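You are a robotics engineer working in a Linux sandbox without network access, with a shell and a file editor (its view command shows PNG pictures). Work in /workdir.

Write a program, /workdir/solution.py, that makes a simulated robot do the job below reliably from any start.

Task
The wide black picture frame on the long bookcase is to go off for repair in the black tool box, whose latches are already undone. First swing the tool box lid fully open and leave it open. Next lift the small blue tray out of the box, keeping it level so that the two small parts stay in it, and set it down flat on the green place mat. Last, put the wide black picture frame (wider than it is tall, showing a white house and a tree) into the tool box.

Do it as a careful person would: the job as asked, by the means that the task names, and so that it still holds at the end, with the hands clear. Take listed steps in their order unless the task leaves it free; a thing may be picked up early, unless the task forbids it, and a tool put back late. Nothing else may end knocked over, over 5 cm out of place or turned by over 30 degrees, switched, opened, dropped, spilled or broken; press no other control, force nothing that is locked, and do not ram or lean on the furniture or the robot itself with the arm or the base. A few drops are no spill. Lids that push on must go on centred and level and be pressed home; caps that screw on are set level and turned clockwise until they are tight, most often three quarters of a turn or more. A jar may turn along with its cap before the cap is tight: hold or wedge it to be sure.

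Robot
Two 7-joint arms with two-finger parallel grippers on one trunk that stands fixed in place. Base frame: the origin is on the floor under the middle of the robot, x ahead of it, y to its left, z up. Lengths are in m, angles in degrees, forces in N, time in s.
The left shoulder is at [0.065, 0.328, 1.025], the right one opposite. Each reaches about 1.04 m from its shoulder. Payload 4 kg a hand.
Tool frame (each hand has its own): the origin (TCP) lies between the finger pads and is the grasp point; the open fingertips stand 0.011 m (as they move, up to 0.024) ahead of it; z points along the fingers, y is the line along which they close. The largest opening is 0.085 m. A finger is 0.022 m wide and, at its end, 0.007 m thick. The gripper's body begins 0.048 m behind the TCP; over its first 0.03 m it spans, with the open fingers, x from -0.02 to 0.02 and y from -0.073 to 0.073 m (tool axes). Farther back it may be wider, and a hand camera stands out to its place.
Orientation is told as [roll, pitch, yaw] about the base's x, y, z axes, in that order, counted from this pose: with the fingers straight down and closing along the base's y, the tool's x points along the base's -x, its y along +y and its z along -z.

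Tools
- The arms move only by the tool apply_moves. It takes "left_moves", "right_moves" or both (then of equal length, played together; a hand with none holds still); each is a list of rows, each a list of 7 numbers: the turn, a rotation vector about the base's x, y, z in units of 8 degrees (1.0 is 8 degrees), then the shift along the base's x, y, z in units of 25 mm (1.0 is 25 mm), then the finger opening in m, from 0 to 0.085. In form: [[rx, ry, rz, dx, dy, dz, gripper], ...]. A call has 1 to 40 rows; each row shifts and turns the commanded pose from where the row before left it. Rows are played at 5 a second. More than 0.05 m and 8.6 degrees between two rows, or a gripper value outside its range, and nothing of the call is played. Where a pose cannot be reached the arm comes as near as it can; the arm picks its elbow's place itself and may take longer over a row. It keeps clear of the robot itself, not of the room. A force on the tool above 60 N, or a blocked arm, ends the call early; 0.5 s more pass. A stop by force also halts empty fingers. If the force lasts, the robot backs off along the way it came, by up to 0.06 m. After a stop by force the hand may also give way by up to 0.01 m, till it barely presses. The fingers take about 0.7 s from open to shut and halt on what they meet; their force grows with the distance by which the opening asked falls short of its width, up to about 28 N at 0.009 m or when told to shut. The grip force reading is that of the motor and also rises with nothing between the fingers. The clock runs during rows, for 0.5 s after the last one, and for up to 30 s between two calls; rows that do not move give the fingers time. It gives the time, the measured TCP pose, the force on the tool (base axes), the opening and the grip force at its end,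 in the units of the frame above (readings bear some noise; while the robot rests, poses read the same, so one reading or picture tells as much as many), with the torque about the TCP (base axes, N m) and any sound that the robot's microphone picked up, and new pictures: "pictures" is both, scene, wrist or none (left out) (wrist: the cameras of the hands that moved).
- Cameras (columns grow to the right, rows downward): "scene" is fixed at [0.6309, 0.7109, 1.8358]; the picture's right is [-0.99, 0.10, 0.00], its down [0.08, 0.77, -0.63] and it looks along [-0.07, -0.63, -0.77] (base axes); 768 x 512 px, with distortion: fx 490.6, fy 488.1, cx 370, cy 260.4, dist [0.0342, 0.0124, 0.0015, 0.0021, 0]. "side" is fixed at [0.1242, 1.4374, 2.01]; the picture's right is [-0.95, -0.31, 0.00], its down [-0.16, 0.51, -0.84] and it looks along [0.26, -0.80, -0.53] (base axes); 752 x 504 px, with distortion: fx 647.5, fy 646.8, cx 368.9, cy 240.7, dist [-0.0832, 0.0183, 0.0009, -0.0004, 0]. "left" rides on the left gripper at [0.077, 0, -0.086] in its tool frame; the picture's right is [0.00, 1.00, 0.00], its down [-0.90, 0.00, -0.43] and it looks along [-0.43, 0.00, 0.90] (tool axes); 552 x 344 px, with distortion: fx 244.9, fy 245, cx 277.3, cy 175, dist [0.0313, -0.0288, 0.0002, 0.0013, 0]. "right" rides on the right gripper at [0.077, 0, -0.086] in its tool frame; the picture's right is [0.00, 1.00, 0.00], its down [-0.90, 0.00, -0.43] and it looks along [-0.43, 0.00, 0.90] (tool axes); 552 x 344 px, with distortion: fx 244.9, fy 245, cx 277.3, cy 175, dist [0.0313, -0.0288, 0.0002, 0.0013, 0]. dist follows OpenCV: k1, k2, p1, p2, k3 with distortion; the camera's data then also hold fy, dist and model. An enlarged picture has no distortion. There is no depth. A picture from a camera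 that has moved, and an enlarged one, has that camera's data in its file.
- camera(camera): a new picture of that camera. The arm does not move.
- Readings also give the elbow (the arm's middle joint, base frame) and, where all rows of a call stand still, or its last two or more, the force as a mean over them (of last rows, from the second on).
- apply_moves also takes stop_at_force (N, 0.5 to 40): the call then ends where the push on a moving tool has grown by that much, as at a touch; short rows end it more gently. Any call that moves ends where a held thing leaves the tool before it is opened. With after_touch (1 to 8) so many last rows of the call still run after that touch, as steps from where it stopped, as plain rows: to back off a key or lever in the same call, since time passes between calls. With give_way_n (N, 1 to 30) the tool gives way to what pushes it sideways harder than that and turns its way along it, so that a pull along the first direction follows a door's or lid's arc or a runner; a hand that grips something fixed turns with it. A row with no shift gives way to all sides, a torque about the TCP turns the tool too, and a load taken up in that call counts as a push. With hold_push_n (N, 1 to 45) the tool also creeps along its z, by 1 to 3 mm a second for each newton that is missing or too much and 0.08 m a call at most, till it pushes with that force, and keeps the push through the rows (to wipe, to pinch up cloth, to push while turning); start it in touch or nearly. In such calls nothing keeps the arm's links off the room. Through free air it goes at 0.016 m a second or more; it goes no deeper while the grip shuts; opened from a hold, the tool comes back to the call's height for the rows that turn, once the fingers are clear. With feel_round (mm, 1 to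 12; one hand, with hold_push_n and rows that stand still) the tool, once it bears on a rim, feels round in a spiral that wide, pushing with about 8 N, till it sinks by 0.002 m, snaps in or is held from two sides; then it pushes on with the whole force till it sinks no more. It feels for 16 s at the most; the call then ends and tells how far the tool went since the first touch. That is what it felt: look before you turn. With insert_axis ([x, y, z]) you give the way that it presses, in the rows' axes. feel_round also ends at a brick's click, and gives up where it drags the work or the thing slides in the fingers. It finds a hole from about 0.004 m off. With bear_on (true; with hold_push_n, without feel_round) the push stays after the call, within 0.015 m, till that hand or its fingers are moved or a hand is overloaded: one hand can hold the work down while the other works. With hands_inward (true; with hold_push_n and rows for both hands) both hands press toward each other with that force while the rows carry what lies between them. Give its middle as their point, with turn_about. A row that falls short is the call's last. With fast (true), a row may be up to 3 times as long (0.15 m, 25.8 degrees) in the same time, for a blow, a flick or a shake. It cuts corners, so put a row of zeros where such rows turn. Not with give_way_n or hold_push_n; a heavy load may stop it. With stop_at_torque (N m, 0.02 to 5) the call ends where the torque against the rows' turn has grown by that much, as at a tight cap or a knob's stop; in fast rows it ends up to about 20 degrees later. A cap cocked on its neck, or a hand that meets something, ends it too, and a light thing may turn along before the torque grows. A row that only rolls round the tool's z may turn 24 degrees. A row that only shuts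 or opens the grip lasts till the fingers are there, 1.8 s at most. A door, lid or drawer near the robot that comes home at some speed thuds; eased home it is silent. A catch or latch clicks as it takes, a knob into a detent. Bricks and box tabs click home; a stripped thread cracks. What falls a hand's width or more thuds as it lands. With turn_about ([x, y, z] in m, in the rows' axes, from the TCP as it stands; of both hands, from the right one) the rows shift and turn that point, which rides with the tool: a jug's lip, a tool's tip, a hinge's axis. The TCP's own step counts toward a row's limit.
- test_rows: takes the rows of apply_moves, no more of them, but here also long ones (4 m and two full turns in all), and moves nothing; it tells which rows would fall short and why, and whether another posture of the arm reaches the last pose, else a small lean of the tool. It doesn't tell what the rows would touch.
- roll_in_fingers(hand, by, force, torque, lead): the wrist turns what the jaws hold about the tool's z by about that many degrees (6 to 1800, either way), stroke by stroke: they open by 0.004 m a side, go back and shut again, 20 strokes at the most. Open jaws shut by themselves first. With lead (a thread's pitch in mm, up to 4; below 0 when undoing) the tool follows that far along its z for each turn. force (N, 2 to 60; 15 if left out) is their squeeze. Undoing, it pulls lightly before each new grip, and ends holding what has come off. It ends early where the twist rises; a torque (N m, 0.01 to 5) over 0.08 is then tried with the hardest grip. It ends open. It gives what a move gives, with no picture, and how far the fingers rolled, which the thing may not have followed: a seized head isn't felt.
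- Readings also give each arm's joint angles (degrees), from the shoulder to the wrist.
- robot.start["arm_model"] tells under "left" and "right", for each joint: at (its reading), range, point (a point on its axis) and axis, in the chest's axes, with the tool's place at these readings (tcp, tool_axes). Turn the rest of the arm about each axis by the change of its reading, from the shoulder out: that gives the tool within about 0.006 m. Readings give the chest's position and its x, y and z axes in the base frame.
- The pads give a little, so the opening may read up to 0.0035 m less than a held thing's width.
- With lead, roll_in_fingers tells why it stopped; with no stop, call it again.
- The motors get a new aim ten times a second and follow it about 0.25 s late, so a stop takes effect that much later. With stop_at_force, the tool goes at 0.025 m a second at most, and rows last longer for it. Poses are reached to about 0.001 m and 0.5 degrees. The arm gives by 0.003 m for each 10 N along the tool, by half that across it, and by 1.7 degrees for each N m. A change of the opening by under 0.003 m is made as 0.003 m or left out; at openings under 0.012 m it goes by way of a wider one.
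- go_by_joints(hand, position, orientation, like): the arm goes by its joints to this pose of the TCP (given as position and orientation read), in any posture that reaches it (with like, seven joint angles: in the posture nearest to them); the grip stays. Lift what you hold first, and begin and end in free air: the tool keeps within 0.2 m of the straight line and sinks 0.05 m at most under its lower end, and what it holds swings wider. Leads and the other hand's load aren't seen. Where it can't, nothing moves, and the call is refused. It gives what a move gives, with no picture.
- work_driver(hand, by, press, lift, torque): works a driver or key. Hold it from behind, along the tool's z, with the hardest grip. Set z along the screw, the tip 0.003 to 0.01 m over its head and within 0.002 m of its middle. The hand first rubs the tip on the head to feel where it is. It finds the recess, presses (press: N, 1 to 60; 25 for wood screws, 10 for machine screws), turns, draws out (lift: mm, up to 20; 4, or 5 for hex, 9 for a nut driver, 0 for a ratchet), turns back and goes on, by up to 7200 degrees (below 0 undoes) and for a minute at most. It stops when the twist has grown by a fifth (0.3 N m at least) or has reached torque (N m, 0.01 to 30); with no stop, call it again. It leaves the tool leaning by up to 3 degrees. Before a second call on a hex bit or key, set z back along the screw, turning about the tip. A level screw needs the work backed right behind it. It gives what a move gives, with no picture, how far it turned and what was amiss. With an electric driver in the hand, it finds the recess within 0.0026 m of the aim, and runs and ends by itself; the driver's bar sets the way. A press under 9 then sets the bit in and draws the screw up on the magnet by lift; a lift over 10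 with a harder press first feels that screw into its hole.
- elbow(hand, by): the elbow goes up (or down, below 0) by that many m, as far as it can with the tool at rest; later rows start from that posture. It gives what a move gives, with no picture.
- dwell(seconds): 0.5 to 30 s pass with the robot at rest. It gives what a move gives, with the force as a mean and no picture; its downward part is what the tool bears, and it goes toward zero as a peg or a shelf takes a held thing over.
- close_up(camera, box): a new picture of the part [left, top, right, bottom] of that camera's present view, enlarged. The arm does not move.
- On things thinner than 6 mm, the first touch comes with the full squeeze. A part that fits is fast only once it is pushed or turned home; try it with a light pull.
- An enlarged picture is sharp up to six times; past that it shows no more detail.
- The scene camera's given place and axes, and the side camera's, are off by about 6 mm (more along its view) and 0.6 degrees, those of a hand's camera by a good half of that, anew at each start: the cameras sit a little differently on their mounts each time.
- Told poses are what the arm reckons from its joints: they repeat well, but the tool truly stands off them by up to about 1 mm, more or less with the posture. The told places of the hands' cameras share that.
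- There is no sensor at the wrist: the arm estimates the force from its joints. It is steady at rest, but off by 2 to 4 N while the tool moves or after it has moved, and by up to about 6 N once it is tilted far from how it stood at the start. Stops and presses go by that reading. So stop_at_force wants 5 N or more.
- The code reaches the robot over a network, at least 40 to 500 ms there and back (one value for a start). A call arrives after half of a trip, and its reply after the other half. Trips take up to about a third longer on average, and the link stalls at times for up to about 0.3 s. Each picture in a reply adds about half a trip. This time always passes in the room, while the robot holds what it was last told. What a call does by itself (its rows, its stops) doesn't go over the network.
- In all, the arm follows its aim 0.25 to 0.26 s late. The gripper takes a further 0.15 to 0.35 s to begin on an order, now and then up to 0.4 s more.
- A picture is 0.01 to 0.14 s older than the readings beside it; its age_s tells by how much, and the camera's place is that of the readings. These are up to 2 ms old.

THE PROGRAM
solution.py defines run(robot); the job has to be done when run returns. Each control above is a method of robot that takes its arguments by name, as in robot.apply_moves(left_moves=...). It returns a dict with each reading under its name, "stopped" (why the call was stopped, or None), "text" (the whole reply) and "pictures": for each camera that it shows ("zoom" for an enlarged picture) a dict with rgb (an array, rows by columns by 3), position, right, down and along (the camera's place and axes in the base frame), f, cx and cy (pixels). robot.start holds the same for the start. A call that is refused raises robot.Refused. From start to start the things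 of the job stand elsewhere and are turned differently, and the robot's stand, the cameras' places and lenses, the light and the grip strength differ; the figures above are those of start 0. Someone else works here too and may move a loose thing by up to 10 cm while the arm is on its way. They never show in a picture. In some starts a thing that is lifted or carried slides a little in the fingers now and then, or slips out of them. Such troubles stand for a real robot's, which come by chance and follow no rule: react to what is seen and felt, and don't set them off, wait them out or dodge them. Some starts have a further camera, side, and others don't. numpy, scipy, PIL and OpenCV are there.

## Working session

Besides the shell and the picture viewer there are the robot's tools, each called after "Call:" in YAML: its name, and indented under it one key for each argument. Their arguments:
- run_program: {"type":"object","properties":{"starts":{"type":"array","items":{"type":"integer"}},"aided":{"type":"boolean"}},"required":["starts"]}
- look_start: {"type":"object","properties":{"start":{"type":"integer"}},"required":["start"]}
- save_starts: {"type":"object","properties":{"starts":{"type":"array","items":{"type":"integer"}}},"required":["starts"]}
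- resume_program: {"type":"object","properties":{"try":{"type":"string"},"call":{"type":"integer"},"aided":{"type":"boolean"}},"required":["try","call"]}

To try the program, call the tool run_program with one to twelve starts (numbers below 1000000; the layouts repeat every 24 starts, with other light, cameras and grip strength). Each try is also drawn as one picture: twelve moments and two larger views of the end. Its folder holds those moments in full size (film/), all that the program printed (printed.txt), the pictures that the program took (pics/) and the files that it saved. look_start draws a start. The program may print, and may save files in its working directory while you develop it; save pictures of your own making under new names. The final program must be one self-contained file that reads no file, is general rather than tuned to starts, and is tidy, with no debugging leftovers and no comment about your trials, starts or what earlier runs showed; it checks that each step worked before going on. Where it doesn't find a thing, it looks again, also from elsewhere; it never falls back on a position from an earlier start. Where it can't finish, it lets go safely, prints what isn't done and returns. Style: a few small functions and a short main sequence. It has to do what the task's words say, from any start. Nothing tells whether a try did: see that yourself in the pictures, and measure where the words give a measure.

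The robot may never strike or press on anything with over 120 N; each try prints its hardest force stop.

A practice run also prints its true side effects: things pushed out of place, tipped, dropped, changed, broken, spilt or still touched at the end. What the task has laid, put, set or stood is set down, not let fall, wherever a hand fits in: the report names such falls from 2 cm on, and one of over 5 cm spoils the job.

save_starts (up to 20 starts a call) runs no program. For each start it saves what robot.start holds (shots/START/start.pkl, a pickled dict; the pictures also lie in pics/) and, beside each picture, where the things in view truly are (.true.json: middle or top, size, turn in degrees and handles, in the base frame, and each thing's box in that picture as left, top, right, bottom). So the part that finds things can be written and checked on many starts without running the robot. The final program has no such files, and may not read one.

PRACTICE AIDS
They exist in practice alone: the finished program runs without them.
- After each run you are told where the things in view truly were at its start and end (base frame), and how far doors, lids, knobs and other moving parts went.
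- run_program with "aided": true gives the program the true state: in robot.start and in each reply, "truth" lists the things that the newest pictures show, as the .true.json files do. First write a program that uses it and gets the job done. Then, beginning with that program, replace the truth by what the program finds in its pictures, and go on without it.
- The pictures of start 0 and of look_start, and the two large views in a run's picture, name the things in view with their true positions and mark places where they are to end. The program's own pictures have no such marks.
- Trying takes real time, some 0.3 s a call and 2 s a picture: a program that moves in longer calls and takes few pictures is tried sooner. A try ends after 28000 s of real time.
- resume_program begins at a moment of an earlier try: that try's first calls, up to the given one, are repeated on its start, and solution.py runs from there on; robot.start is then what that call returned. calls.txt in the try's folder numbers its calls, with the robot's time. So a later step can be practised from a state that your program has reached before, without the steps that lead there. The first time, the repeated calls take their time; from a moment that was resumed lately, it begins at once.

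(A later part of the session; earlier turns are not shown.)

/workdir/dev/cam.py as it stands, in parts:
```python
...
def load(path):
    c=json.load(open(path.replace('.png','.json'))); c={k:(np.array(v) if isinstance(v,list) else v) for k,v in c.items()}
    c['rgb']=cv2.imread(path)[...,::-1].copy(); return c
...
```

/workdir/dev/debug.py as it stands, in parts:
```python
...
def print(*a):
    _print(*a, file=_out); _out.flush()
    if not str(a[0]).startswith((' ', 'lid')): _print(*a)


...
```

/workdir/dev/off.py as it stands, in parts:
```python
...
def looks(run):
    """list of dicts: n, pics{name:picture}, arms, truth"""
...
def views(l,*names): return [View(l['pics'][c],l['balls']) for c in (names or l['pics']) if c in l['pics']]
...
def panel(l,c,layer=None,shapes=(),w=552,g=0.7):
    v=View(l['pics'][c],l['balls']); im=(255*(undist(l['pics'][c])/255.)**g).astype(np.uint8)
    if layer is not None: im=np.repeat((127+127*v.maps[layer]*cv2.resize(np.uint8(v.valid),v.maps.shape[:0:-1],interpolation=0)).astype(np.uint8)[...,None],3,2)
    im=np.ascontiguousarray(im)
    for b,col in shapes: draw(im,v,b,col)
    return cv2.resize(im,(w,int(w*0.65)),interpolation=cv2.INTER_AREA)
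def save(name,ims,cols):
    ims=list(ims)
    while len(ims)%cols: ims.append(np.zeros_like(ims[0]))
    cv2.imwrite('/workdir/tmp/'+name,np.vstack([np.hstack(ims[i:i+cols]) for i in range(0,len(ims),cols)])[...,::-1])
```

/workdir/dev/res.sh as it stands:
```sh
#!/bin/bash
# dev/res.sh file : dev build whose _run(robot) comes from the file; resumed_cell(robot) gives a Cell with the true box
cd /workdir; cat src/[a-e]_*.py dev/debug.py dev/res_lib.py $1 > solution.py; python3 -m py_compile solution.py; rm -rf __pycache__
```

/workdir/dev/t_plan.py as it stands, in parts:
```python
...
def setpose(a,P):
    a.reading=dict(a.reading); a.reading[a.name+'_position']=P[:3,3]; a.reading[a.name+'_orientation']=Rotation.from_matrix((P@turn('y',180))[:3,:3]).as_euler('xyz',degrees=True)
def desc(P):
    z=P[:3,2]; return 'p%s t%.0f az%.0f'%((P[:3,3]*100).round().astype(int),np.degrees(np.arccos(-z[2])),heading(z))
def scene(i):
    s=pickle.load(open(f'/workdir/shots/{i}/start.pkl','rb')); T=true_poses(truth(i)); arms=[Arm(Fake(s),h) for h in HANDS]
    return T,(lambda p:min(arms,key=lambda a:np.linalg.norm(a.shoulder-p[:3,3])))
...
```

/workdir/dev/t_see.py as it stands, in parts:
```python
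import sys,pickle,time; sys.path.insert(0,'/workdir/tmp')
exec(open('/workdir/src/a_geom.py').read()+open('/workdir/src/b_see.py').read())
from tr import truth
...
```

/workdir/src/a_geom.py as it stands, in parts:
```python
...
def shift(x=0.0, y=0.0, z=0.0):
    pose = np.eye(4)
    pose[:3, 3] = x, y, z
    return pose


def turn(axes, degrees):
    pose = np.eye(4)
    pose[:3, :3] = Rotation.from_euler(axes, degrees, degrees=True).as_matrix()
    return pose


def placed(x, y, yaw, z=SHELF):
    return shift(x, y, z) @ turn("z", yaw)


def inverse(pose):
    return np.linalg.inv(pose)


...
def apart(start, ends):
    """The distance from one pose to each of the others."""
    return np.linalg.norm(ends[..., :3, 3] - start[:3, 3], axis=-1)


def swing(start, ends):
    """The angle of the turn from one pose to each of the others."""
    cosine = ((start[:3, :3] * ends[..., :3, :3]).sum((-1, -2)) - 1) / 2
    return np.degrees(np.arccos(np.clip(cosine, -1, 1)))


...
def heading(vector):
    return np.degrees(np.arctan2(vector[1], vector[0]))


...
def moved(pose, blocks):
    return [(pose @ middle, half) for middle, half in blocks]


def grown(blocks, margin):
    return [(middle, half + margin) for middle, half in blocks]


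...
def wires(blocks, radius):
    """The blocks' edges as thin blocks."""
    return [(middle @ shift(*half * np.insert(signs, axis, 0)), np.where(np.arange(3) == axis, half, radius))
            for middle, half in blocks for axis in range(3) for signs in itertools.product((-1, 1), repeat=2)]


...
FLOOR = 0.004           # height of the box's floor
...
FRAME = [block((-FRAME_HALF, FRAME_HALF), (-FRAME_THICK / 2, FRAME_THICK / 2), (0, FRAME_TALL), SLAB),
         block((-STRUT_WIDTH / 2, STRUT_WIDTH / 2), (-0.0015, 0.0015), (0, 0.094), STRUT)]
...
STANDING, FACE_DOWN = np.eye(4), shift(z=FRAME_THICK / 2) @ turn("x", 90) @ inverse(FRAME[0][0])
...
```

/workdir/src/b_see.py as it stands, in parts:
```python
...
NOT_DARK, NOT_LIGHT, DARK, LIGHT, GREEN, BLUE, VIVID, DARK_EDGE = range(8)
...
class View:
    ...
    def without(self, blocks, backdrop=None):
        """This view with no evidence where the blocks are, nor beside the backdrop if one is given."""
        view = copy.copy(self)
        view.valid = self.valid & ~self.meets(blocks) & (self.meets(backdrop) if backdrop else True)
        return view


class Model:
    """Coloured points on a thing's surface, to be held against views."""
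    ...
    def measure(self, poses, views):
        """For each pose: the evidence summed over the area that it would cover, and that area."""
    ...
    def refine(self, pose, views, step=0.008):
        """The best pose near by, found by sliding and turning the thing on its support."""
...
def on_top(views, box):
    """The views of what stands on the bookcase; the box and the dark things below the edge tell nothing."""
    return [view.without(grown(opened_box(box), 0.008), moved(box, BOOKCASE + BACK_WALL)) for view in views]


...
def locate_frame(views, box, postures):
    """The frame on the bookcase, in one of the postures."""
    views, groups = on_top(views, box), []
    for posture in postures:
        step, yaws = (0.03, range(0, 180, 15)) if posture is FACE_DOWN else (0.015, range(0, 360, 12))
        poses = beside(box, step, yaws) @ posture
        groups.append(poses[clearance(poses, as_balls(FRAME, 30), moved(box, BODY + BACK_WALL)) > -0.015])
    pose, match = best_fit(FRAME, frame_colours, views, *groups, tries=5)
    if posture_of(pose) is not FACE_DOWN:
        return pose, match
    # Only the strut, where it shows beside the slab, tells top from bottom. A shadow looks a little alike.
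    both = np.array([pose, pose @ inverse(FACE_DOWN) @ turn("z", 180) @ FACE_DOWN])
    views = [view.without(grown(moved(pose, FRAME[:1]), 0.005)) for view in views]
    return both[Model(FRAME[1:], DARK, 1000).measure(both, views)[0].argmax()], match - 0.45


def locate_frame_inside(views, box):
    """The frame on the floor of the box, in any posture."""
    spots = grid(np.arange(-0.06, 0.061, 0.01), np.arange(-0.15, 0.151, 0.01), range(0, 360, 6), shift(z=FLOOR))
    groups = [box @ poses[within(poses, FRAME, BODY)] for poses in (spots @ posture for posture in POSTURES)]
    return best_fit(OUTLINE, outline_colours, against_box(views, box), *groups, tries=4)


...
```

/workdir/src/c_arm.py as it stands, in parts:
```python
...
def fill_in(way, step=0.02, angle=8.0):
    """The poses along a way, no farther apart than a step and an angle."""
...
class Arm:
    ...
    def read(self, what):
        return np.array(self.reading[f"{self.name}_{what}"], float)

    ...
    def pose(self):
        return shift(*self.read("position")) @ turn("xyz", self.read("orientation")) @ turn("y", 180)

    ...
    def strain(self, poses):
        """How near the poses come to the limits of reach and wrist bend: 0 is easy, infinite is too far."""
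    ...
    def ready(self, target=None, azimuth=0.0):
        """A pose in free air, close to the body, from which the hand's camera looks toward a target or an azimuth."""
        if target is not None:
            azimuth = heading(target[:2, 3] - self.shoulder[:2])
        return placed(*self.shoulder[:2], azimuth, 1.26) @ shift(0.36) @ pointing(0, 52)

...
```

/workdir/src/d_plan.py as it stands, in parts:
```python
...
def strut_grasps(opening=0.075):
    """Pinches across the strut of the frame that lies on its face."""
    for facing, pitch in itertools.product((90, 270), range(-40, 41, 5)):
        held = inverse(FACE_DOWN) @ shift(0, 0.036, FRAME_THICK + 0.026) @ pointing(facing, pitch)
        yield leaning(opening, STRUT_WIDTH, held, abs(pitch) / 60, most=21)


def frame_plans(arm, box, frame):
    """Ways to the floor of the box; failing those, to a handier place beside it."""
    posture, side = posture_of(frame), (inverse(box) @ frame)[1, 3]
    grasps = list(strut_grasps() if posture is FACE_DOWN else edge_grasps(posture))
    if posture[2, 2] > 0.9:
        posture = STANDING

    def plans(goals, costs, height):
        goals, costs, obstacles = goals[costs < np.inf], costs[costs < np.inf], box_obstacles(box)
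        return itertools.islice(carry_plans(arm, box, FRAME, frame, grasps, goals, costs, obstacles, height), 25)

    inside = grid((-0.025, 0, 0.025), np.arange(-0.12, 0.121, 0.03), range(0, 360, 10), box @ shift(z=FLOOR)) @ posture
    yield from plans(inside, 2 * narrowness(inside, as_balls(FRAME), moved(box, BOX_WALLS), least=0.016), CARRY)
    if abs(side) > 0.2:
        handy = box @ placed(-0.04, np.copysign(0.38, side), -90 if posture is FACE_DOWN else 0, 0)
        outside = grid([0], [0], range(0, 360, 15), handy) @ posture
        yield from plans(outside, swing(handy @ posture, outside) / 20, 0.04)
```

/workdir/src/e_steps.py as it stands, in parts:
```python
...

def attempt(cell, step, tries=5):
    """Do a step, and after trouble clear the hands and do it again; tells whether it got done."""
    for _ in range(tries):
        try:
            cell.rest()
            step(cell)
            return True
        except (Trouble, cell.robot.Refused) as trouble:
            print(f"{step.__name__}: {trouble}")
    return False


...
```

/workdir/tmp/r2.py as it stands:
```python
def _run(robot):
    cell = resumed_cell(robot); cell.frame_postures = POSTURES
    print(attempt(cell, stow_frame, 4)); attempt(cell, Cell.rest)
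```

```bash
cd /workdir; grep -v "^  #[0-9]* l " runs/027_start152/log.txt | grep -v "look \[" | cut -c1-235 | sed -n 3,100p
```

```text
 * frame at [ 801.  251. 1020.] yaw 75.3 posture 2 ERR [  3.1 550.4  58.7 -68.7] match -0.05 12.3s
 * frame at [ 801. -310.  961.] yaw 144.6 posture 4 ERR [  3.  -10.9   0.    0.6] match 0.41 37.1s
  #21 r t265 n1 p[ 415.  -321.4 1259.9] o[   0   52 -178] F[ 0.1 -1.7  1.1] op85.2 q[  0 -28   0 108  -1  48   2]   
  #23 r t269 n11 p[ 784.9 -331.6 1036.9] o[   0   40 -125] F[-0.5  1.5  1. ] op75.1 q[ -5  50  29  46 -62  82  84]   
 * confirm frame at [ 797. -309.  961.] yaw 144.6 posture 4 ERR [ -0.8 -10.4   0.    0.6] match 0.99 moved 4 mm 0 deg
  #29 r t273 n1 p[ 782.6 -329.9 1037.4] o[   0   40 -125] F[ 0.8  0.4 -0.9] op75.1 q[ -5  50  29  48 -62  81  85]   
  #30 r t278 n8 p[ 815.6 -282.6  966.6] o[   0   40 -125] F[-1.6 -0.3  0.8] op75.1 q[  0  56  29  48 -64  74  86] {'stop_at_force': 12.0}  
 * confirm frame at [ 795. -309.  961.] yaw 143.6 posture 4 ERR [ -3.  -10.2   0.   -0.4] match 0.99 moved 2 mm 1 deg
  #32 r t279 n1 p[ 815.7 -284.4  968.6] o[   0   40 -126] F[-1.   0.4 -0.3] op75.1 q[  0  56  29  47 -64  75  85]   
  #33 r t281 n3 p[ 815.6 -284.4  969.8] o[   0   40 -126] F[-0.9  0.2  1.2] op55.9 q[  0  56  29  47 -64  74  85] {'pictures': 'wrist'}  
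      held [('picture f', [20.0, 32.0, -24.0], 102)]
  #34 r t284 n11 p[ 689.6 -351.7 1006.6] o[   0   40 -105] F[ 1.2  0.5 -1.5] op51.7 q[-10  49  26  55 -57  93 109] {'pictures': 'wrist'}  
      held [('picture f', [11.0, 46.0, -34.0], 103)]
  #35 r t285 n1 p[ 689.9 -352.4  997.9] o[   0   40 -105] F[ 0.5 -0.3 -0.8] op51.7 q[-10  49  26  56 -58  92 110] {'stop_at_force': 5.0, 'pictures': 'wrist'}  
      held [('picture f', [11.0, 45.0, -34.0], 103)]
  #36 r t289 n19 p[ 689.8 -353.1  979.1] o[   0   40 -104] F[1.1 0.9 1.5] op51.7 q[ -9  50  27  58 -59  90 113] {'stop_at_force': 5.0, 'pictures': 'wrist'} stopped in row 12 (right hand): the force on the tool changed by as mu 
      held [('picture f', [12.0, 46.0, -33.0], 102)]
  #37 r t290 n10 p[ 690.5 -353.9  978.9] o[   0   40 -104] F[0.6 0.7 2.1] op51.7 q[-10  50  27  58 -59  91 113] {'stop_at_force': 5.0, 'pictures': 'wrist'} stopped in row 3 (right hand): the force on the tool changed by as muc 
      held [('picture f', [11.0, 46.0, -33.0], 102)]
  #38 r t292 n3 p[ 690.2 -352.9  978.8] o[   0   40 -104] F[-0.4  0.6  1.2] op74.8 q[ -9  50  27  57 -58  91 112]   
  #39 r t295 n13 p[ 680.9 -387.4 1106.8] o[   0   40 -104] F[0.3 0.7 0.2] op74.8 q[-17  48  24  36 -58 107  97]   
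  #40 r t298 n11 p[ 414.  -363.1 1259.9] o[  0  52 175] F[ 0.4 -0.1  1. ] op74.8 q[-34 -29 -10 108 -24  52  24]   
  #41 r t300 n1 p[ 414.3 -363.2 1260. ] o[  0  52 175] F[0.2 0.  1.7] op84.8 q[-34 -29 -10 108 -24  52  24]   
  #42 r t302 n0 p[ 415.6 -331.1 1260.3] o[  0  52 180] F[-2.1 -1.   1.7] op84.8 q[  0 -28   0 108   0  48   0]   
 * frame at [ 692.  190. 1020.] yaw 30.6 posture 3 ERR [   5.1  553.5   58.7 -134.4] match -0.12 12.6s
stow_frame: the frame is not seen in the box
 * lid 102.0 100.0
 * frame at [ 802.  252. 1020.] yaw 74.6 posture 2 ERR [114.9 615.1  58.7 -90.4] match -0.07 12.7s
 * frame at [ 692. -379.  961.] yaw 165.1 posture 4 ERR [  5.3 -16.    0.    0.1] match 0.42 39.1s
  #67 r t387 n1 p[ 413.3 -358.7 1259.1] o[  0  52 176] F[0.  1.  1.5] op84.8 q[ -2 -28   2 108   1  48   0]   
  #69 r t394 n13 p[ 698.3 -356.2 1059.3] o[   0    5 -105] F[-1.  -0.4  1.4] op74.8 q[  0  51  24  26 -24 104  84]   
 * confirm frame at [ 689. -374.  961.] yaw 164.6 posture 4 ERR [  2.5 -11.2   0.   -0.4] match 0.96 moved 6 mm 0 deg
  #75 r t401 n1 p[ 695.4 -351.2 1056.7] o[   0    5 -105] F[ 0.6 -0.9  0. ] op74.8 q[  1  51  24  27 -24 104  84]   
  #76 r t406 n8 p[ 697.7 -343.6  967.7] o[   0    5 -106] F[0.3 0.4 1.7] op74.8 q[  5  50  25  46 -24  87  87] {'stop_at_force': 12.0}  
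 * confirm frame at [ 687. -372.  961.] yaw 162.5 posture 4 ERR [ 0.2 -8.7  0.  -2.5] match 0.96 moved 3 mm 2 deg
  #78 r t407 n1 p[ 698.5 -343.   968. ] o[   0    5 -105] F[-0.1 -0.4 -0.3] op74.8 q[  5  50  25  46 -24  87  88]   
  #79 r t409 n3 p[ 698.  -342.5  968.1] o[   0    5 -105] F[-0.1  0.1  0.3] op51.2 q[  5  50  25  46 -24  87  88] {'pictures': 'wrist'}  
      held [('picture f', [8.0, 34.0, -22.0], 102)]
  #80 r t412 n8 p[ 709.3 -353.  1007.8] o[  0   5 -75] F[ 0.5 -0.2 -2. ] op51.2 q[ -1  56  18  23 -20 103 112] {'pictures': 'wrist'}  
      held [('picture f', [-9.0, 34.0, -22.0], 102)]
  #81 r t413 n1 p[ 708.2 -352.   999.2] o[  0   5 -74] F[-0.7 -1.4 -1.8] op51.2 q[  0  55  18  29 -20 100 114] {'stop_at_force': 5.0, 'pictures': 'wrist'}  
      held [('picture f', [-10.0, 34.0, -22.0], 102)]
  #82 r t418 n20 p[ 708.6 -352.1  968.2] o[  0   5 -74] F[-0.2 -1.5 -0.8] op51.2 q[  0  55  18  34 -19  94 115] {'stop_at_force': 5.0, 'pictures': 'wrist'} stopped in row 18 (right hand): the force on the tool changed by as mu 
      held [('picture f', [-10.0, 34.0, -22.0], 102)]
  #83 r t420 n3 p[ 707.5 -351.5  968.2] o[  0   5 -74] F[ 0.4 -0.6 -0.1] op75.1 q[  1  54  18  35 -19  94 115]   
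  #84 r t422 n13 p[ 708.5 -356.6 1046.7] o[  0   5 -75] F[ 0.2 -0.8 -0.5] op75.1 q[ -4  62  18   2 -23 117 108]   
  #85 r t426 n16 p[ 414.3 -344.2 1258.7] o[  0  52 178] F[-0.3  0.   0.3] op75.1 q[-11 -28  -3 108  -7  48   8]   
  #86 r t428 n1 p[ 414.2 -344.6 1258.6] o[  0  52 178] F[-0.5  0.2  0.9] op85.2 q[-10 -28  -3 108  -7  48   8]   
  #87 r t429 n0 p[ 414.7 -331.4 1260. ] o[   0   52 -180] F[-0.2 -2.1  0.8] op85.2 q[  0 -28   1 108   0  48   1]   
 * frame at [ 801.  252. 1020.] yaw 75.6 posture 2 ERR [  86.5  625.8   58.7 -120.4] match -0.07 12.7s
stow_frame: the frame is not seen in the box
 * lid 102.0 100.0
 * frame at [ 804.  253. 1020.] yaw 72.8 posture 2 ERR [  90.3  626.5   58.7 -123.2] match -0.06 11.5s
 * frame at [ 687. -258.  961.] yaw 15.8 posture 4 ERR [-26.8 115.9   0.  179.8] match 0.43 37.0s
  #112 r t512 n2 p[ 413.  -289.9 1260.2] o[   0   52 -173] F[-0.3 -2.4  0.2] op85.2 q[  4 -28  -1 108  -2  48   3]   
  #114 r t521 n13 p[ 693.9 -280.8 1058.2] o[  0   5 106] F[ 0.   0.  -0.7] op75.1 q[  3  52 -20  24  21 104 -84]   
 * confirm frame at [ 679. -261.  961.] yaw 16.5 posture 4 ERR [ -34.6  113.3    0.  -179.5] match 0.90 moved 8 mm 1 deg
  #120 r t528 n1 p[ 689.3 -291.2 1055.4] o[  0   0 106] F[ 0.6 -0.4  0.3] op75.1 q[ -1  52 -22  25  18 104 -82]   
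  #121 r t532 n8 p[ 687.7 -291.6  969.1] o[  0   0 107] F[-0.9  0.3  1.4] op75.1 q[ -5  50 -23  46  18  86 -85] {'stop_at_force': 12.0}  
 * confirm frame at [ 689. -300.  961.] yaw 17.7 posture 4 ERR [ -25.1   73.5    0.  -178.3] match 0.98 moved 41 mm 1 deg
  #123 r t535 n1 p[ 688.8 -291.2  968.3] o[  0   0 107] F[-0.6  0.   0.9] op75.1 q[ -4  51 -23  45  18  87 -85]   
  #124 r t537 n3 p[ 688.7 -291.2  968.3] o[  0   0 106] F[-1.2 -0.2 -0.1] op0.0 q[ -4  51 -23  45  18  87 -85] {'pictures': 'wrist'}  
      held [('picture f', [9.0, -27.0, -22.0], 102)]
  #125 r t540 n3 p[ 688.7 -291.2  968.4] o[  0   0 106] F[-1.1  0.  -0.1] op74.8 q[ -4  51 -23  45  18  87 -85]   
stow_frame: the frame was missed
  #126 r t543 n12 p[ 688.4 -291.  1094.2] o[  0   0 106] F[ 0.4 -1.   0.2] op74.8 q[  3  57 -19   5  18 118 -78]   
  #127 r t546 n13 p[ 414.2 -309.6 1260.8] o[   0   52 -176] F[ 0.3 -0.1  1.2] op74.8 q[ -4 -28  -2 108  -7  48   8]   
  #128 r t548 n1 p[ 414.  -310.2 1261. ] o[   0   52 -177] F[ 0.3 -0.2  1.4] op84.8 q[ -4 -28  -2 108  -7  49   8]   
  #129 r t549 n0 p[ 415.2 -332.5 1259.9] o[  0  52 180] F[0.1 1.4 1.2] op84.8 q[ -6 -28  -1 108  -6  48   6]   
 * lid 102.0 100.0
 * frame at [ 657.  236. 1020.] yaw 170.6 posture 2 ERR [-56.6 610.3  58.7 -25.4] match 0.05 11.6s
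 * frame at [ 688. -259.  961.] yaw 15.8 posture 4 ERR [-26.3 115.    0.  179.8] match 0.43 37.0s
  #146 r t608 n2 p[ 412.4 -289.4 1260.2] o[   0   52 -173] F[-0.3 -2.   0.6] op84.8 q[ -3 -28  -4 108  -7  48   7]   
  #148 r t616 n13 p[ 694.7 -281.2 1057. ] o[  0   5 106] F[ 0.  -0.8  0.3] op74.8 q[  1  52 -26  25  26 104 -85]   
 * confirm frame at [ 680. -261.  961.] yaw 16.3 posture 4 ERR [ -34.3  113.     0.  -179.7] match 0.89 moved 8 mm 0 deg
  #154 r t623 n1 p[ 688.8 -291.6 1057.1] o[  0   0 106] F[ 0.4  0.1 -0.1] op74.8 q[ -2  52 -28  26  23 104 -84]   
  #155 r t628 n8 p[ 688.9 -292.5  970.3] o[  0   0 107] F[ 0.3 -0.2  0.5] op74.8 q[ -7  52 -30  44  24  88 -88] {'stop_at_force': 12.0}  
 * confirm frame at [ 689. -301.  961.] yaw 17.7 posture 4 ERR [ -24.6   73.2    0.  -178.3] match 0.97 moved 41 mm 1 deg
stow_frame: the frame is not where it was
False
  #157 r t632 n12 p[ 689.1 -292.  1092.1] o[  0   0 106] F[ 1.5 -0.7 -0.7] op74.8 q[  2  57 -26   6  24 117 -78]   
  #158 r t636 n13 p[ 414.4 -309.5 1259.8] o[   0   52 -176] F[0.9 0.6 0.3] op74.8 q[ -6 -28  -3 108  -9  48   9]   
  #159 r t637 n1 p[ 414.4 -309.7 1259.6] o[   0   52 -177] F[1.1 0.8 0.9] op84.8 q[ -7 -28  -3 108  -9  48   9]   
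  #160 r t638 n0 p[ 415.2 -331.6 1259.8] o[   0   52 -180] F[-0.5  0.9  1.1] op84.8 q[  0 -28   1 108   0  48   1]   
```

```bash
cd /workdir; cat > tmp/m11.py <<'E'
exec(open('/workdir/dev/off.py').read())
out=[]
for run in sorted(glob.glob('/workdir/runs/0*')):
    if not os.path.exists(run+'/log.pkl') or run[14:17] not in ('013','014','015','016','017','018','019','020','021','025','026','027','024'): continue
    if '102)' not in open(run+'/log.txt').read(): continue
    L=pickle.load(open(f'{run}/log.pkl','rb'))
    if 'arm_model' not in L[0][2]:
        L[0][2]['arm_model']={h: {'point': [0, [0.065, y, 0]]} for h, y in (('left', .328), ('right', -.328))}; pickle.dump(L,open(f'{run}/log.pkl','wb'))
    del L; seen=set()
    for l in looks(run):
        t=l['T'].get('frame_t')
        if t and t['tilt']>95 and len(l['pics'])>=3 and abs((inverse(l['T']['box'])@shift(*t['centre']))[1,3])>0.2 and np.linalg.norm(l['arms'][1].pose[:2,3]-l['arms'][1].shoulder[:2])<0.38:
            key=tuple(np.round(t['centre'],2))+(t['yaw']//5,)
            if key not in seen: seen.add(key); out.append((run[14:],l))
pickle.dump(out,open('/workdir/tmp/m_fd.pkl','wb'))
ims=[]
for r,l in out:
    T=l['T']; V=on_top(views(l),T['box']); p=Model(FRAME[:1],frame_colours,5000).refine(T['frame'],V)
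    both=np.array([p,p@inverse(FACE_DOWN)@turn('z',180)@FACE_DOWN])
    a=Model(FRAME[1:],DARK,1000).measure(both,[v.without(grown(moved(p,FRAME[:1]),0.005)) for v in V])[0]
    b=Model(wires(FRAME[1:],0.002),DARK_EDGE,1000).measure(both,V)
    print(r,l['n'],T['frame_t']['yaw'],'beside',(a*1e4).round(1),'edges',(b[0]*1e4).round(1),(b[0]/b[1]*100).round())
    ims+=[panel(l,'right',None,[(moved(p,FRAME[1:]),(255,0,0))],g=0.45),panel(l,'right',DARK_EDGE)]
save('m11.png',ims[:12],4)
E
python3 tmp/m11.py
```

```text
Traceback (most recent call last):
  File "/workdir/tmp/m11.py", line 5, in <module>
    if '102)' not in open(run+'/log.txt').read(): continue
                     ~~~~^^^^^^^^^^^^^^^^
FileNotFoundError: [Errno 2] No such file or directory: '/workdir/runs/015_start17/log.txt'
```

View /workdir/tmp/m11.png

```text
The path /workdir/tmp/m11.png does not exist. Please provide a valid path.
```

```bash
cd /workdir; sed -i "s#if not os.path.exists(run+'/log.pkl') or#if not os.path.exists(run+'/log.pkl') or not os.path.exists(run+'/log.txt') or#" tmp/m11.py; python3 tmp/m11.py
```

```text
013_start9 116 92.0 beside [  0.  -33.2] edges [ 6. -0.] [ 8. -0.]
018_start9 9 92.0 beside [  0. -34.] edges [ 7.1 -2. ] [ 9. -2.]
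021_start9 9 92.0 beside [  0.  -37.4] edges [-0.7 -7.5] [-1. -8.]
024_start152 118 144.0 beside [ -2.3 -20.6] edges [-41.  -32.8] [-45. -34.]
025_start152 1 144.0 beside [ -1.9 -21.1] edges [-39.9 -31.6] [-44. -33.]
025_start152 50 152.0 beside [ -3.5 -14.2] edges [-50.5 -56. ] [-38. -42.]
025_start152 95 152.0 beside [ -3.7 -15.1] edges [-50.8 -54.2] [-38. -41.]
026_start152 1 144.0 beside [ -2.  -20.7] edges [-41.9 -31.5] [-46. -33.]
027_start152 1 144.0 beside [ -2.  -20.7] edges [-41.9 -31.5] [-46. -33.]
027_start152 51 165.0 beside [-4.2 -5.3] edges [-46.6 -57. ] [-33. -41.]
027_start152 96 -164.0 beside [-3.5 -0.3] edges [ -5.4 -59. ] [ -4. -42.]
```

View /workdir/tmp/m11.png

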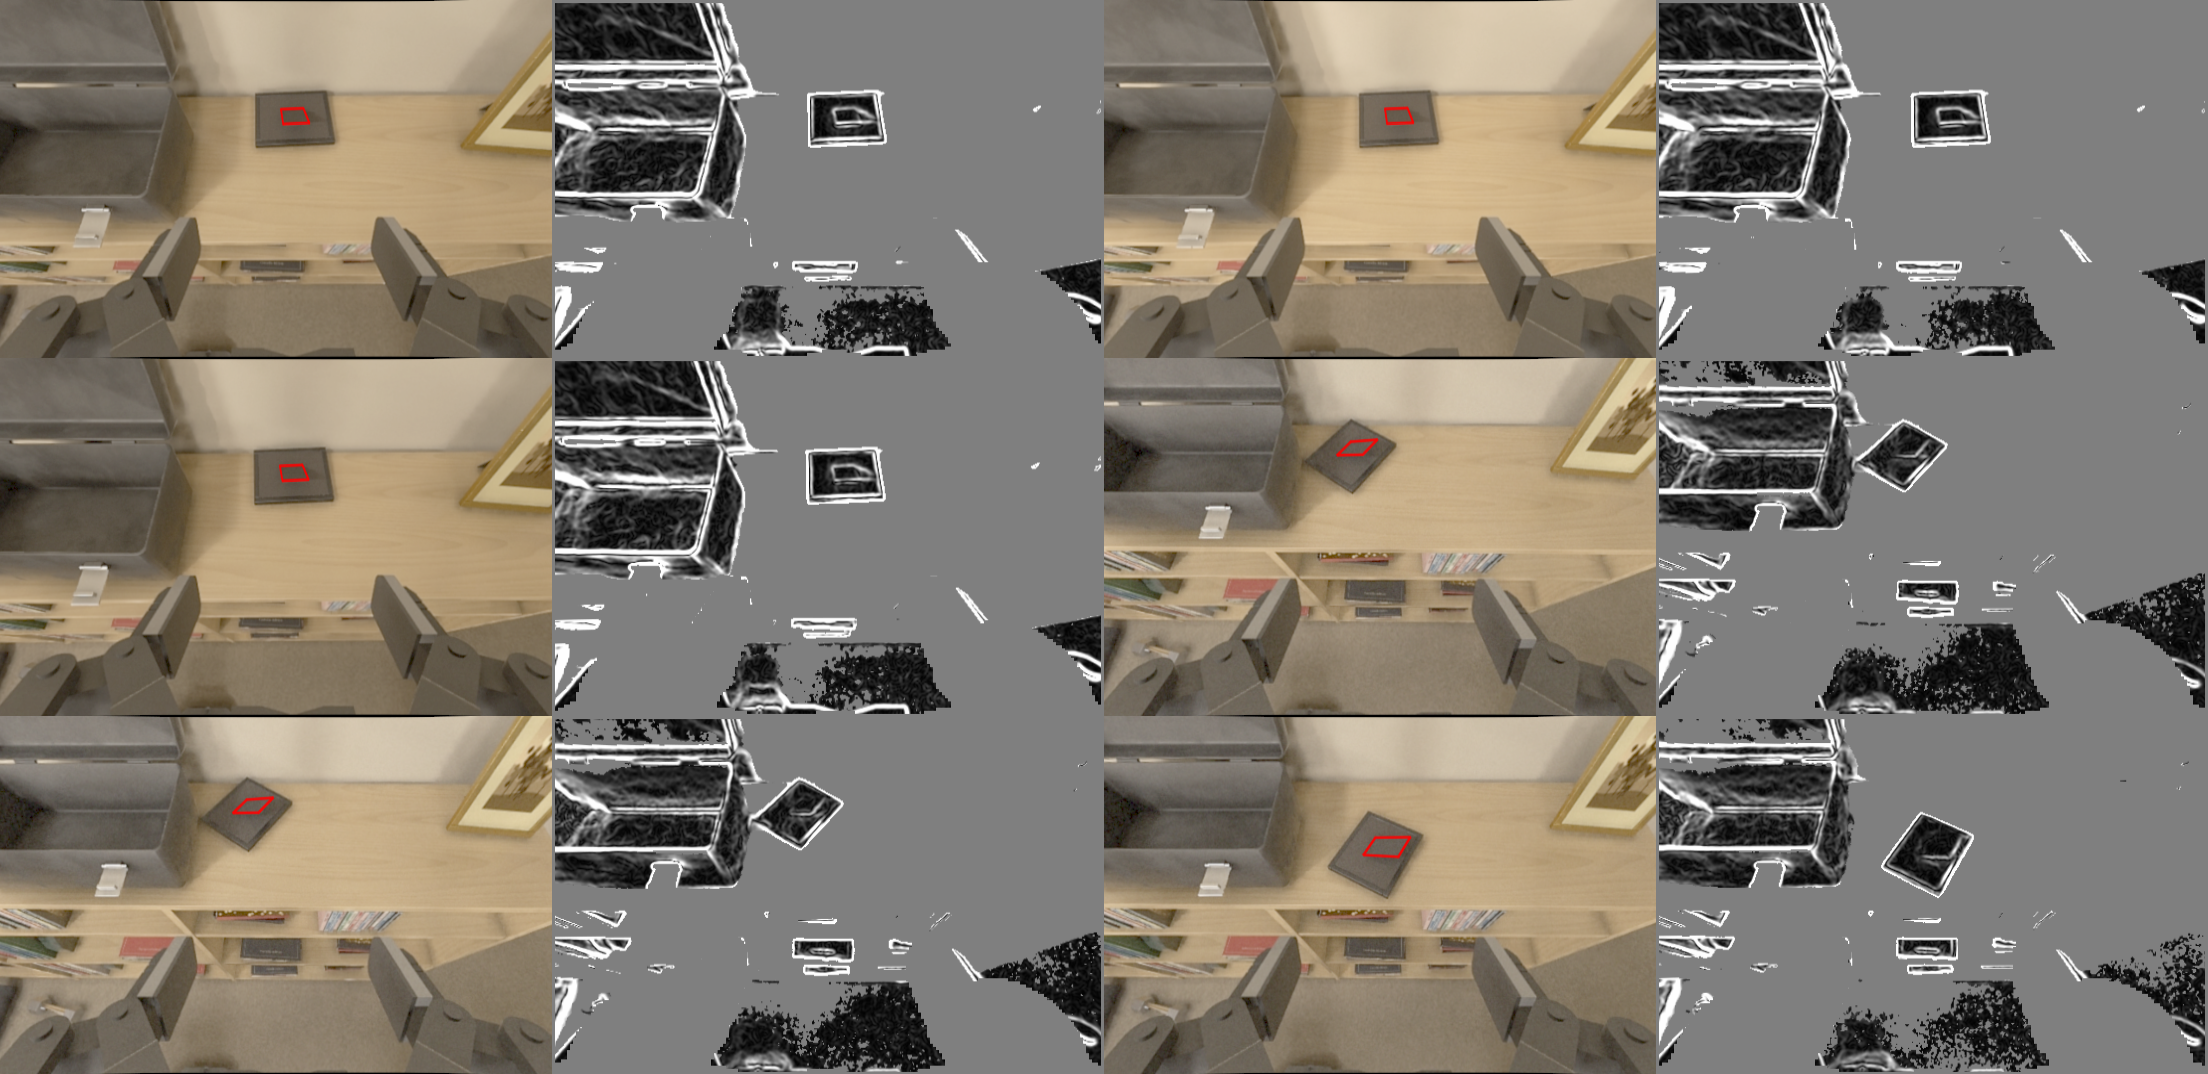

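```bash
cd /workdir; python3 - <<'E'
p='src/b_see.py'; s=open(p).read()
a=s.index("    # Only the strut, where"); b=s.index("def locate_frame_inside")
s=s[:a]+'''    # Only the strut tells top from bottom: by its faint edges, and where it shows beside the slab.
    both = np.array([pose, pose @ inverse(FACE_DOWN) @ turn("z", 180) @ FACE_DOWN])
    edges = Model(wires(FRAME[1:], 0.002), DARK_EDGE, 1000).measure(both, views)[0]
    views = [view.without(grown(moved(pose, FRAME[:1]), 0.005)) for view in views]
    support = Model(FRAME[1:], DARK, 1000).measure(both, views)[0] + 0.2 * edges
    return both[support.argmax()], match - 0.45        # a flat shadow looks a little alike


'''+s[b:]
open(p,'w').write(s)
E
cat > tmp/m12.py <<'E'
import sys; sys.path.insert(0,'/workdir/dev'); argv=sys.argv; sys.argv=argv[:1]
from t_plan import *
T,nearest=scene(8); box=placed(.735,.063,.6)
for c,yaw in (((.832,-.252),144),((.704,-.316),165),((.698,-.318),196),((.698,-.318),120),((.698,-.318),90),((.698,-.318),45)):
    frame=placed(*c,yaw)@FACE_DOWN; a=nearest(frame); setpose(a,a.ready(frame)); out=[]
    for p in itertools.islice(frame_plans(a,box,frame),6):
        p=p.way; G=min(strut_grasps(),key=lambda g:min(apart(p[2],frame@g.entries[:,1])*100+swing(p[2],frame@g.entries[:,1])))
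        rel=inverse(box)@p[-1]@inverse(G.held)@inverse(FACE_DOWN); out.append('(%.0f %.0f y%.0f %s)'%(*rel[:2,3]*100,heading(rel[:2,0])%360,desc(p[-1])[-10:]))
    print(yaw,*out)
E
python3 tmp/m12.py
```

```text
144 (-4 -38 y165 ] t40 az76) (-4 -38 y180 ] t40 az91) (-4 -38 y165 ] t35 az76) (-4 -38 y180 ] t35 az91) (-4 -38 y180 ] t30 az91) (-4 -38 y165 ] t30 az76)
165 (-4 -38 y210 7] t0 az28) (-4 -38 y210  t0 az-152) (-4 -38 y195 7] t0 az11) (-4 -38 y195 ] t5 az106) (-4 -38 y195  t0 az-152) (-4 -38 y195 ] t5 az106)
196 (0 -6 y270 7] t35 az1) (-4 -38 y270 7] t30 az1) (-4 -38 y270 7] t35 az1) (-4 -38 y270 7] t25 az1) (-4 -38 y270 7] t40 az1) (-4 -38 y270 7] t20 az1)
120 (-4 -38 y270 97] t5 az1) (-4 -38 y255 ] t5 az-14) (-4 -38 y270 97] t5 az1) (-4 -38 y240 ] t5 az-29) (-4 -38 y255 ] t5 az-14) (-4 -38 y240 ] t5 az-29)
90 (-4 -38 y270 97] t5 az1) (-4 -38 y285 7] t5 az16) (-4 -38 y270 97] t5 az1) (-4 -38 y240 ] t5 az-29) (-4 -38 y285 7] t5 az16) (-4 -38 y210 7] t0 az28)
45 (-4 -38 y270 97] t5 az1) (-4 -38 y270 97] t5 az1) (-4 -38 y285 7] t5 az16) (-4 -38 y255 ] t5 az-14) (-4 -38 y285 7] t5 az16) (-4 -38 y300 7] t5 az31)
```

```bash
cd /workdir; sed -i 's/def attempt(cell, step, tries=5):/def attempt(cell, step, tries=7):/' src/e_steps.py; sed -i 's/stow_frame, 4)/stow_frame)/' tmp/r2.py; dev/res.sh tmp/r2.py
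```

```text
(no output)
```

Call:
resume_program:
  try: "runs/024_start152"
  call: 117
  aided: true

```text
start 152: the program ran to its end; ended at 1034 s after 319 calls; force stops 0; side effects: none; picture: runs/028_start152/film.png
truly, at the start (base frame, m): tool box lid middle [0.727, 0.06, 1.095], turned to -0.0 degrees (shut 0.0, open 100.0); cork place mat middle [0.73, 0.39, 0.931], turned -90.0 degrees; picture frame middle [0.746, -0.253, 1.002], turned 138.0 degrees; tool box left latch middle [0.597, 0.172, 1.02], turned to 90.0 degrees (shut 0.0, open 90.0); tool box right latch middle [0.597, -0.052, 1.02], turned to 90.0 degrees (shut 0.0, open 90.0); disc case middle [0.678, 0.341, 0.812], turned -90.0 degrees; disc case middle [0.677, 0.377, 0.812], turned -90.0 degrees; disc case middle [0.679, 0.305, 0.812], turned -90.0 degrees; disc case middle [0.682, 0.317, 0.812], turned -90.0 degrees; disc case middle [0.681, 0.293, 0.812], turned -90.0 degrees; disc case middle [0.683, 0.353, 0.812], turned -90.0 degrees; disc case middle [0.679, 0.269, 0.812], turned -90.0 degrees; disc case middle [0.686, 0.329, 0.812], turned -90.0 degrees; disc case middle [0.685, 0.365, 0.812], turned -90.0 degrees; disc case middle [0.68, 0.401, 0.812], turned -90.0 degrees; disc case middle [0.678, 0.257, 0.812], turned -90.0 degrees
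truly, at the end (base frame, m): tool box lid middle [0.899, 0.063, 1.153], turned to 100.0 degrees (shut 0.0, open 100.0); label dish middle [0.73, 0.392, 0.943], turned -45.0 degrees; cork place mat middle [0.73, 0.39, 0.931], turned -90.0 degrees; picture frame middle [0.691, -0.317, 0.946], turned -90.0 degrees; gig box top [0.733, 0.062, 0.934], turned -90.0 degrees; tool box left latch middle [0.6, 0.173, 1.02], turned to 90.0 degrees (shut 0.0, open 90.0); tool box right latch middle [0.601, -0.051, 1.02], turned to 90.0 degrees (shut 0.0, open 90.0); fader cap middle [0.715, 0.406, 0.943], turned -44.0 degrees
truly, parts that move: tool box lid turns from 0 (shut) to 100 (open) degrees: -0 at the start, -0 to 100 on the way, 100 at the end; tool box left latch turns from 0 (shut) to 90 (open) degrees: 90 at the start, 90 to 90 on the way, 90 at the end; tool box right latch turns from 0 (shut) to 90 (open) degrees: 90 at the start, 90 to 90 on the way, 90 at the end
stow_frame: the frame is not seen in the box
stow_frame: the frame is not seen in the box
stow_frame: the frame is not seen in the box
stow_frame: the frame is not seen in the box
stow_frame: the frame is not seen in the box
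stow_frame: the frame is not seen in the box
stow_frame: the frame is not seen in the box
False
```

```bash
cd /workdir; grep -E "confirm|test|posture 4|stow_frame|op5[0-9]\.[0-9].*pictures" runs/028_start152/log.txt | cut -c1-235 | head -70
```

```text
 * frame at [ 801. -310.  961.] yaw 144.8 posture 4 ERR [  2.7 -10.5   0.    0.8] match 0.41 35.2s
 * confirm frame at [ 797. -310.  961.] yaw 144.1 posture 4 ERR [ -1.2 -10.5   0.    0.1] match 0.99 moved 4 mm 1 deg
 * confirm frame at [ 795. -310.  961.] yaw 143.4 posture 4 ERR [ -3.3 -10.5   0.   -0.6] match 0.99 moved 2 mm 1 deg
  #33 r t279 n3 p[ 814.8 -284.3  968.8] o[   0   40 -126] F[0.1 0.3 3. ] op54.7 q[ -1  56  28  48 -64  74  85] {'pictures': 'wrist'}  
  #34 r t283 n15 p[ 689.7 -352.4 1006.7] o[   0   40 -104] F[-0.8  0.7 -2.3] op51.2 q[-10  48  25  55 -57  92 109] {'pictures': 'wrist'}  
  #35 r t284 n1 p[ 690.4 -352.1  998.5] o[   0   40 -104] F[ 0.3  0.6 -1.4] op51.2 q[-10  49  25  56 -57  92 110] {'stop_at_force': 5.0, 'pictures': 'wrist'}  
  #36 r t289 n20 p[ 690.4 -351.5  967.6] o[   0   40 -104] F[1.2 0.4 2.2] op51.2 q[-10  51  26  59 -58  89 113] {'stop_at_force': 5.0, 'pictures': 'wrist'} stopped in row 19 (right hand): the force on the tool changed by as mu 
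stow_frame: the frame is not seen in the box
 * frame at [ 690. -383.  961.] yaw 165.1 posture 4 ERR [  4.5 -15.7   0.   -0.9] match 0.42 36.6s
 * confirm frame at [ 688. -378.  961.] yaw 165.1 posture 4 ERR [  2.2 -10.6   0.   -0.9] match 0.96 moved 6 mm 0 deg
 * confirm frame at [ 693. -358.  961.] yaw 164.6 posture 4 ERR [ 7.3  9.7  0.  -1.4] match 0.96 moved 21 mm 0 deg
  #78 r t399 n3 p[ 696.6 -347.2  968.5] o[   0    0 -105] F[0.1 0.2 2.5] op51.2 q[  7  51  27  43 -21  89  86] {'pictures': 'wrist'}  
  #79 r t402 n11 p[ 717.7 -348.8 1007.1] o[  0   0 -60] F[-0.7 -0.7 -1.3] op51.2 q[  2  55  18  25 -15 100 126] {'pictures': 'wrist'}  
  #80 r t403 n1 p[ 716.  -348.7  997.9] o[  0   0 -59] F[ 0.1 -0.2 -1.5] op51.2 q[  2  55  18  28 -15  98 127] {'stop_at_force': 5.0, 'pictures': 'wrist'}  
  #81 r t407 n19 p[ 717.5 -348.7  969.7] o[  0   0 -60] F[ 0.  -0.5 -0.7] op51.2 q[  3  55  17  33 -14  94 127] {'stop_at_force': 5.0, 'pictures': 'wrist'} stopped in row 17 (right hand): the force on the tool changed by as mu 
stow_frame: the frame is not seen in the box
 * frame at [ 744. -383.  961.] yaw -149.7 posture 4 ERR [ 14.8 -14.9   0.   -0.7] match 0.43 30.4s
 * confirm frame at [ 737. -384.  961.] yaw -149.0 posture 4 ERR [  8.  -15.9   0.    0. ] match 0.97 moved 7 mm 1 deg
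 * confirm frame at [ 737. -386.  961.] yaw -149.0 posture 4 ERR [  8.5 -18.2   0.    0. ] match 0.97 moved 2 mm 0 deg
  #123 r t517 n3 p[ 721.1 -355.5  967.9] o[  0  25 121] F[-0.8 -0.9  1.2] op50.8 q[ -2  47 -25  59  44  74 -85] {'pictures': 'wrist'}  
  #124 r t520 n13 p[ 734.1 -318.  1008.5] o[   0   25 -180] F[ 0.1 -0.7 -2. ] op50.8 q[-22  43 -48  69  42  58 -26] {'pictures': 'wrist'}  
  #125 r t522 n1 p[ 734.2 -316.4  997.2] o[   0   25 -179] F[ 0.2 -1.  -0.6] op50.8 q[-22  43 -48  70  43  56 -27] {'stop_at_force': 5.0, 'pictures': 'wrist'}  
  #126 r t526 n19 p[ 735.  -316.5  967.8] o[   0   25 -179] F[-0.4 -0.9 -0.3] op50.8 q[-22  45 -47  74  45  52 -29] {'stop_at_force': 5.0, 'pictures': 'wrist'} stopped in row 18 (right hand): the force on the tool changed by as mu 
stow_frame: the frame is not seen in the box
 * frame at [ 771. -319.  961.] yaw -88.9 posture 4 ERR [21.3 -4.1  0.   0.1] match 0.43 43.5s
 * confirm frame at [ 769. -320.  961.] yaw -89.6 posture 4 ERR [19.  -4.8  0.  -0.6] match 0.97 moved 2 mm 1 deg
 * confirm frame at [ 770. -320.  961.] yaw -89.4 posture 4 ERR [20.4 -4.6  0.  -0.4] match 0.92 moved 1 mm 0 deg
  #168 r t643 n3 p[ 737.1 -320.3  968.7] o[   0   20 -180] F[-1.2  0.   2.8] op50.8 q[ 1 40  1 67 -1 54  0] {'pictures': 'wrist'}  
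  #169 r t645 n5 p[ 734.8 -316.3 1007.7] o[   0   20 -179] F[-1.4 -0.6 -3. ] op50.8 q[ 2 38  1 62 -1 60  0] {'pictures': 'wrist'}  
  #170 r t646 n1 p[ 734.8 -316.9  997.8] o[   0   20 -179] F[ 0.4  0.9 -1.4] op50.8 q[ 2 38  1 64  0 58  0] {'stop_at_force': 5.0, 'pictures': 'wrist'}  
  #171 r t650 n19 p[ 734.9 -317.5  968.7] o[   0   20 -179] F[-0.9  0.2 -0.8] op50.8 q[ 2 40  1 67 -1 53  0] {'stop_at_force': 5.0, 'pictures': 'wrist'} stopped in row 17 (right hand): the force on the tool changed by as mu 
stow_frame: the frame is not seen in the box
 * frame at [ 770. -320.  961.] yaw -89.2 posture 4 ERR [20.8 -3.9  0.  -0.2] match 0.43 41.2s
 * confirm frame at [ 768. -321.  961.] yaw -90.3 posture 4 ERR [18.5 -4.7  0.  -1.3] match 0.97 moved 2 mm 1 deg
 * confirm frame at [ 768. -321.  961.] yaw -90.8 posture 4 ERR [19.4 -4.8  0.  -1.8] match 0.93 moved 1 mm 0 deg
  #213 r t761 n3 p[ 735.3 -320.9  968.6] o[  0  20 179] F[-1.8 -0.4  0.2] op50.8 q[ 1 39  1 67  0 53 -1] {'pictures': 'wrist'}  
  #214 r t763 n5 p[ 734.  -316.4 1007.2] o[   0   20 -180] F[-1.7 -0.9 -1.5] op50.8 q[ 2 38  1 62  0 60  0] {'pictures': 'wrist'}  
  #215 r t764 n1 p[ 735.3 -317.7  998.5] o[   0   20 -179] F[-0.8 -1.2 -1.2] op50.8 q[ 1 38  0 64 -1 58  0] {'stop_at_force': 5.0, 'pictures': 'wrist'}  
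  #216 r t768 n20 p[ 735.8 -318.1  968.6] o[   0   20 -180] F[-1.5  0.6  0.6] op50.8 q[ 1 40  1 67 -1 53  0] {'stop_at_force': 5.0, 'pictures': 'wrist'} stopped in row 19 (right hand): the force on the tool changed by as mu 
stow_frame: the frame is not seen in the box
 * frame at [ 771. -320.  961.] yaw -88.7 posture 4 ERR [21.3 -3.7  0.   0.3] match 0.43 31.7s
 * confirm frame at [ 769. -321.  961.] yaw -89.8 posture 4 ERR [18.5 -5.1  0.  -0.8] match 0.97 moved 3 mm 1 deg
 * confirm frame at [ 769. -321.  961.] yaw -89.6 posture 4 ERR [18.9 -4.8  0.  -0.6] match 0.94 moved 1 mm 0 deg
  #258 r t884 n3 p[ 736.1 -321.1  968.7] o[   0   20 -180] F[-1.  -0.9  1.2] op50.8 q[ 2 40  2 67 -1 54  0] {'pictures': 'wrist'}  
  #259 r t886 n5 p[ 735.5 -316.8 1008.5] o[   0   20 -179] F[-2.  -1.4 -1.5] op50.8 q[ 2 38  2 62 -1 60  0] {'pictures': 'wrist'}  
  #260 r t887 n1 p[ 733.9 -317.2  996.6] o[   0   20 -180] F[ 0.4 -0.4 -0.7] op50.8 q[ 2 38  2 64 -1 58  0] {'stop_at_force': 5.0, 'pictures': 'wrist'}  
  #261 r t892 n19 p[ 734.8 -317.6  968.9] o[   0   20 -180] F[-0.8  0.7 -0.1] op50.8 q[ 2 40  1 67 -1 53  0] {'stop_at_force': 5.0, 'pictures': 'wrist'} stopped in row 17 (right hand): the force on the tool changed by as mu 
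stow_frame: the frame is not seen in the box
 * frame at [ 768. -321.  961.] yaw -89.4 posture 4 ERR [19.3 -3.7  0.   0.6] match 0.43 39.3s
 * confirm frame at [ 767. -320.  961.] yaw -89.7 posture 4 ERR [17.9 -3.5  0.   0.3] match 0.97 moved 1 mm 0 deg
 * confirm frame at [ 767. -321.  961.] yaw -90.6 posture 4 ERR [18.3 -4.   0.  -0.6] match 0.93 moved 1 mm 1 deg
  #303 r t1002 n3 p[ 735.  -321.1  969.5] o[   0   20 -180] F[-0.1  0.8  2.6] op50.8 q[ 2 39  2 67 -2 53  1] {'pictures': 'wrist'}  
  #304 r t1004 n5 p[ 735.1 -317.1 1006.5] o[   0   20 -179] F[-0.6  0.1 -1.5] op50.8 q[ 2 38  3 63 -2 59  0] {'pictures': 'wrist'}  
  #305 r t1005 n1 p[ 735.2 -316.8  997.8] o[   0   20 -180] F[-0.4 -0.2 -0.4] op50.8 q[ 2 39  2 63 -2 58  1] {'stop_at_force': 5.0, 'pictures': 'wrist'}  
  #306 r t1010 n19 p[ 735.7 -317.5  969.4] o[   0   20 -180] F[0.3 0.7 0. ] op50.8 q[ 2 40  2 67 -2 54  1] {'stop_at_force': 5.0, 'pictures': 'wrist'} stopped in row 18 (right hand): the force on the tool changed by as mu 
stow_frame: the frame is not seen in the box
```

```bash
cd /workdir; python3 - <<'E'
p='src/d_plan.py'; s=open(p).read()
s=s.replace("np.arange(-0.12, 0.121, 0.03), range(0, 360, 10), box @ shift(z=FLOOR)) @ posture","np.arange(-4, 5) * 0.028, range(0, 360, 10), box @ shift(z=FLOOR)) @ posture")
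open(p,'w').write(s)
E
cat > tmp/m13.py <<'E'
import sys; sys.path.insert(0,'/workdir/dev'); argv=sys.argv; sys.argv=argv[:1]
from t_plan import *
print(sorted(collections.Counter(tuple((scene(i)[0]['box'][:2,3]*100).round()) for i in range(24)).items()))
T,nearest=scene(8)
for dx,dy in itertools.product((0,0.005,0.01,0.015),(0,0.008)):
    box=placed(.73+dx,.06+dy,.6); frame=box@placed(-0.04,-0.38,-90,0)@FACE_DOWN; a=nearest(frame); setpose(a,a.ready(frame)); out=[]
    for p in itertools.islice(frame_plans(a,box,frame),3):
        p=p.way; out.append('(%s %.2f)'%(desc(p[-1]),a.strain(fill_in(p)).max()))
    print(dx,dy,*out)
E
python3 tmp/m13.py
```

```text
[((np.float64(49.0), np.float64(-47.0)), 1), ((np.float64(63.0), np.float64(1.0)), 5), ((np.float64(63.0), np.float64(6.0)), 5), ((np.float64(68.0), np.float64(1.0)), 8), ((np.float64(68.0), np.float64(6.0)), 4), ((np.float64(73.0), np.float64(6.0)), 1)]
0 0 (p[77 -2 97] t35 az1 0.67) (p[77  0 97] t35 az1 0.91) (p[ 73 -32  97] t20 az1 0.00)
0 0.008 (p[77 -2 97] t35 az1 0.73) (p[77  1 97] t35 az1 0.99) (p[ 73 -31  97] t20 az1 0.00)
0.005 0 (p[77 -2 97] t35 az1 0.74) (p[77  0 97] t35 az1 0.99) (p[ 73 -32  97] t20 az1 0.00)
0.005 0.008 (p[77 -2 97] t35 az1 0.81) (p[ 73 -31  97] t20 az1 0.00) (p[ 73 -31  97] t25 az1 0.00)
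0.01 0 (p[78 -2 97] t35 az1 0.81) (p[ 74 -32  97] t20 az1 0.00) (p[ 74 -32  97] t25 az1 0.00)
0.01 0.008 (p[78 -2 97] t35 az1 0.88) (p[ 74 -31  97] t20 az1 0.00) (p[ 74 -31  97] t25 az1 0.00)
0.015 0 (p[78 -2 97] t35 az1 0.89) (p[ 74 -32  97] t20 az1 0.00) (p[ 74 -32  97] t25 az1 0.00)
0.015 0.008 (p[78 -2 97] t35 az1 0.97) (p[ 74 -31  97] t20 az1 0.00) (p[ 74 -31  97] t25 az1 0.00)
```

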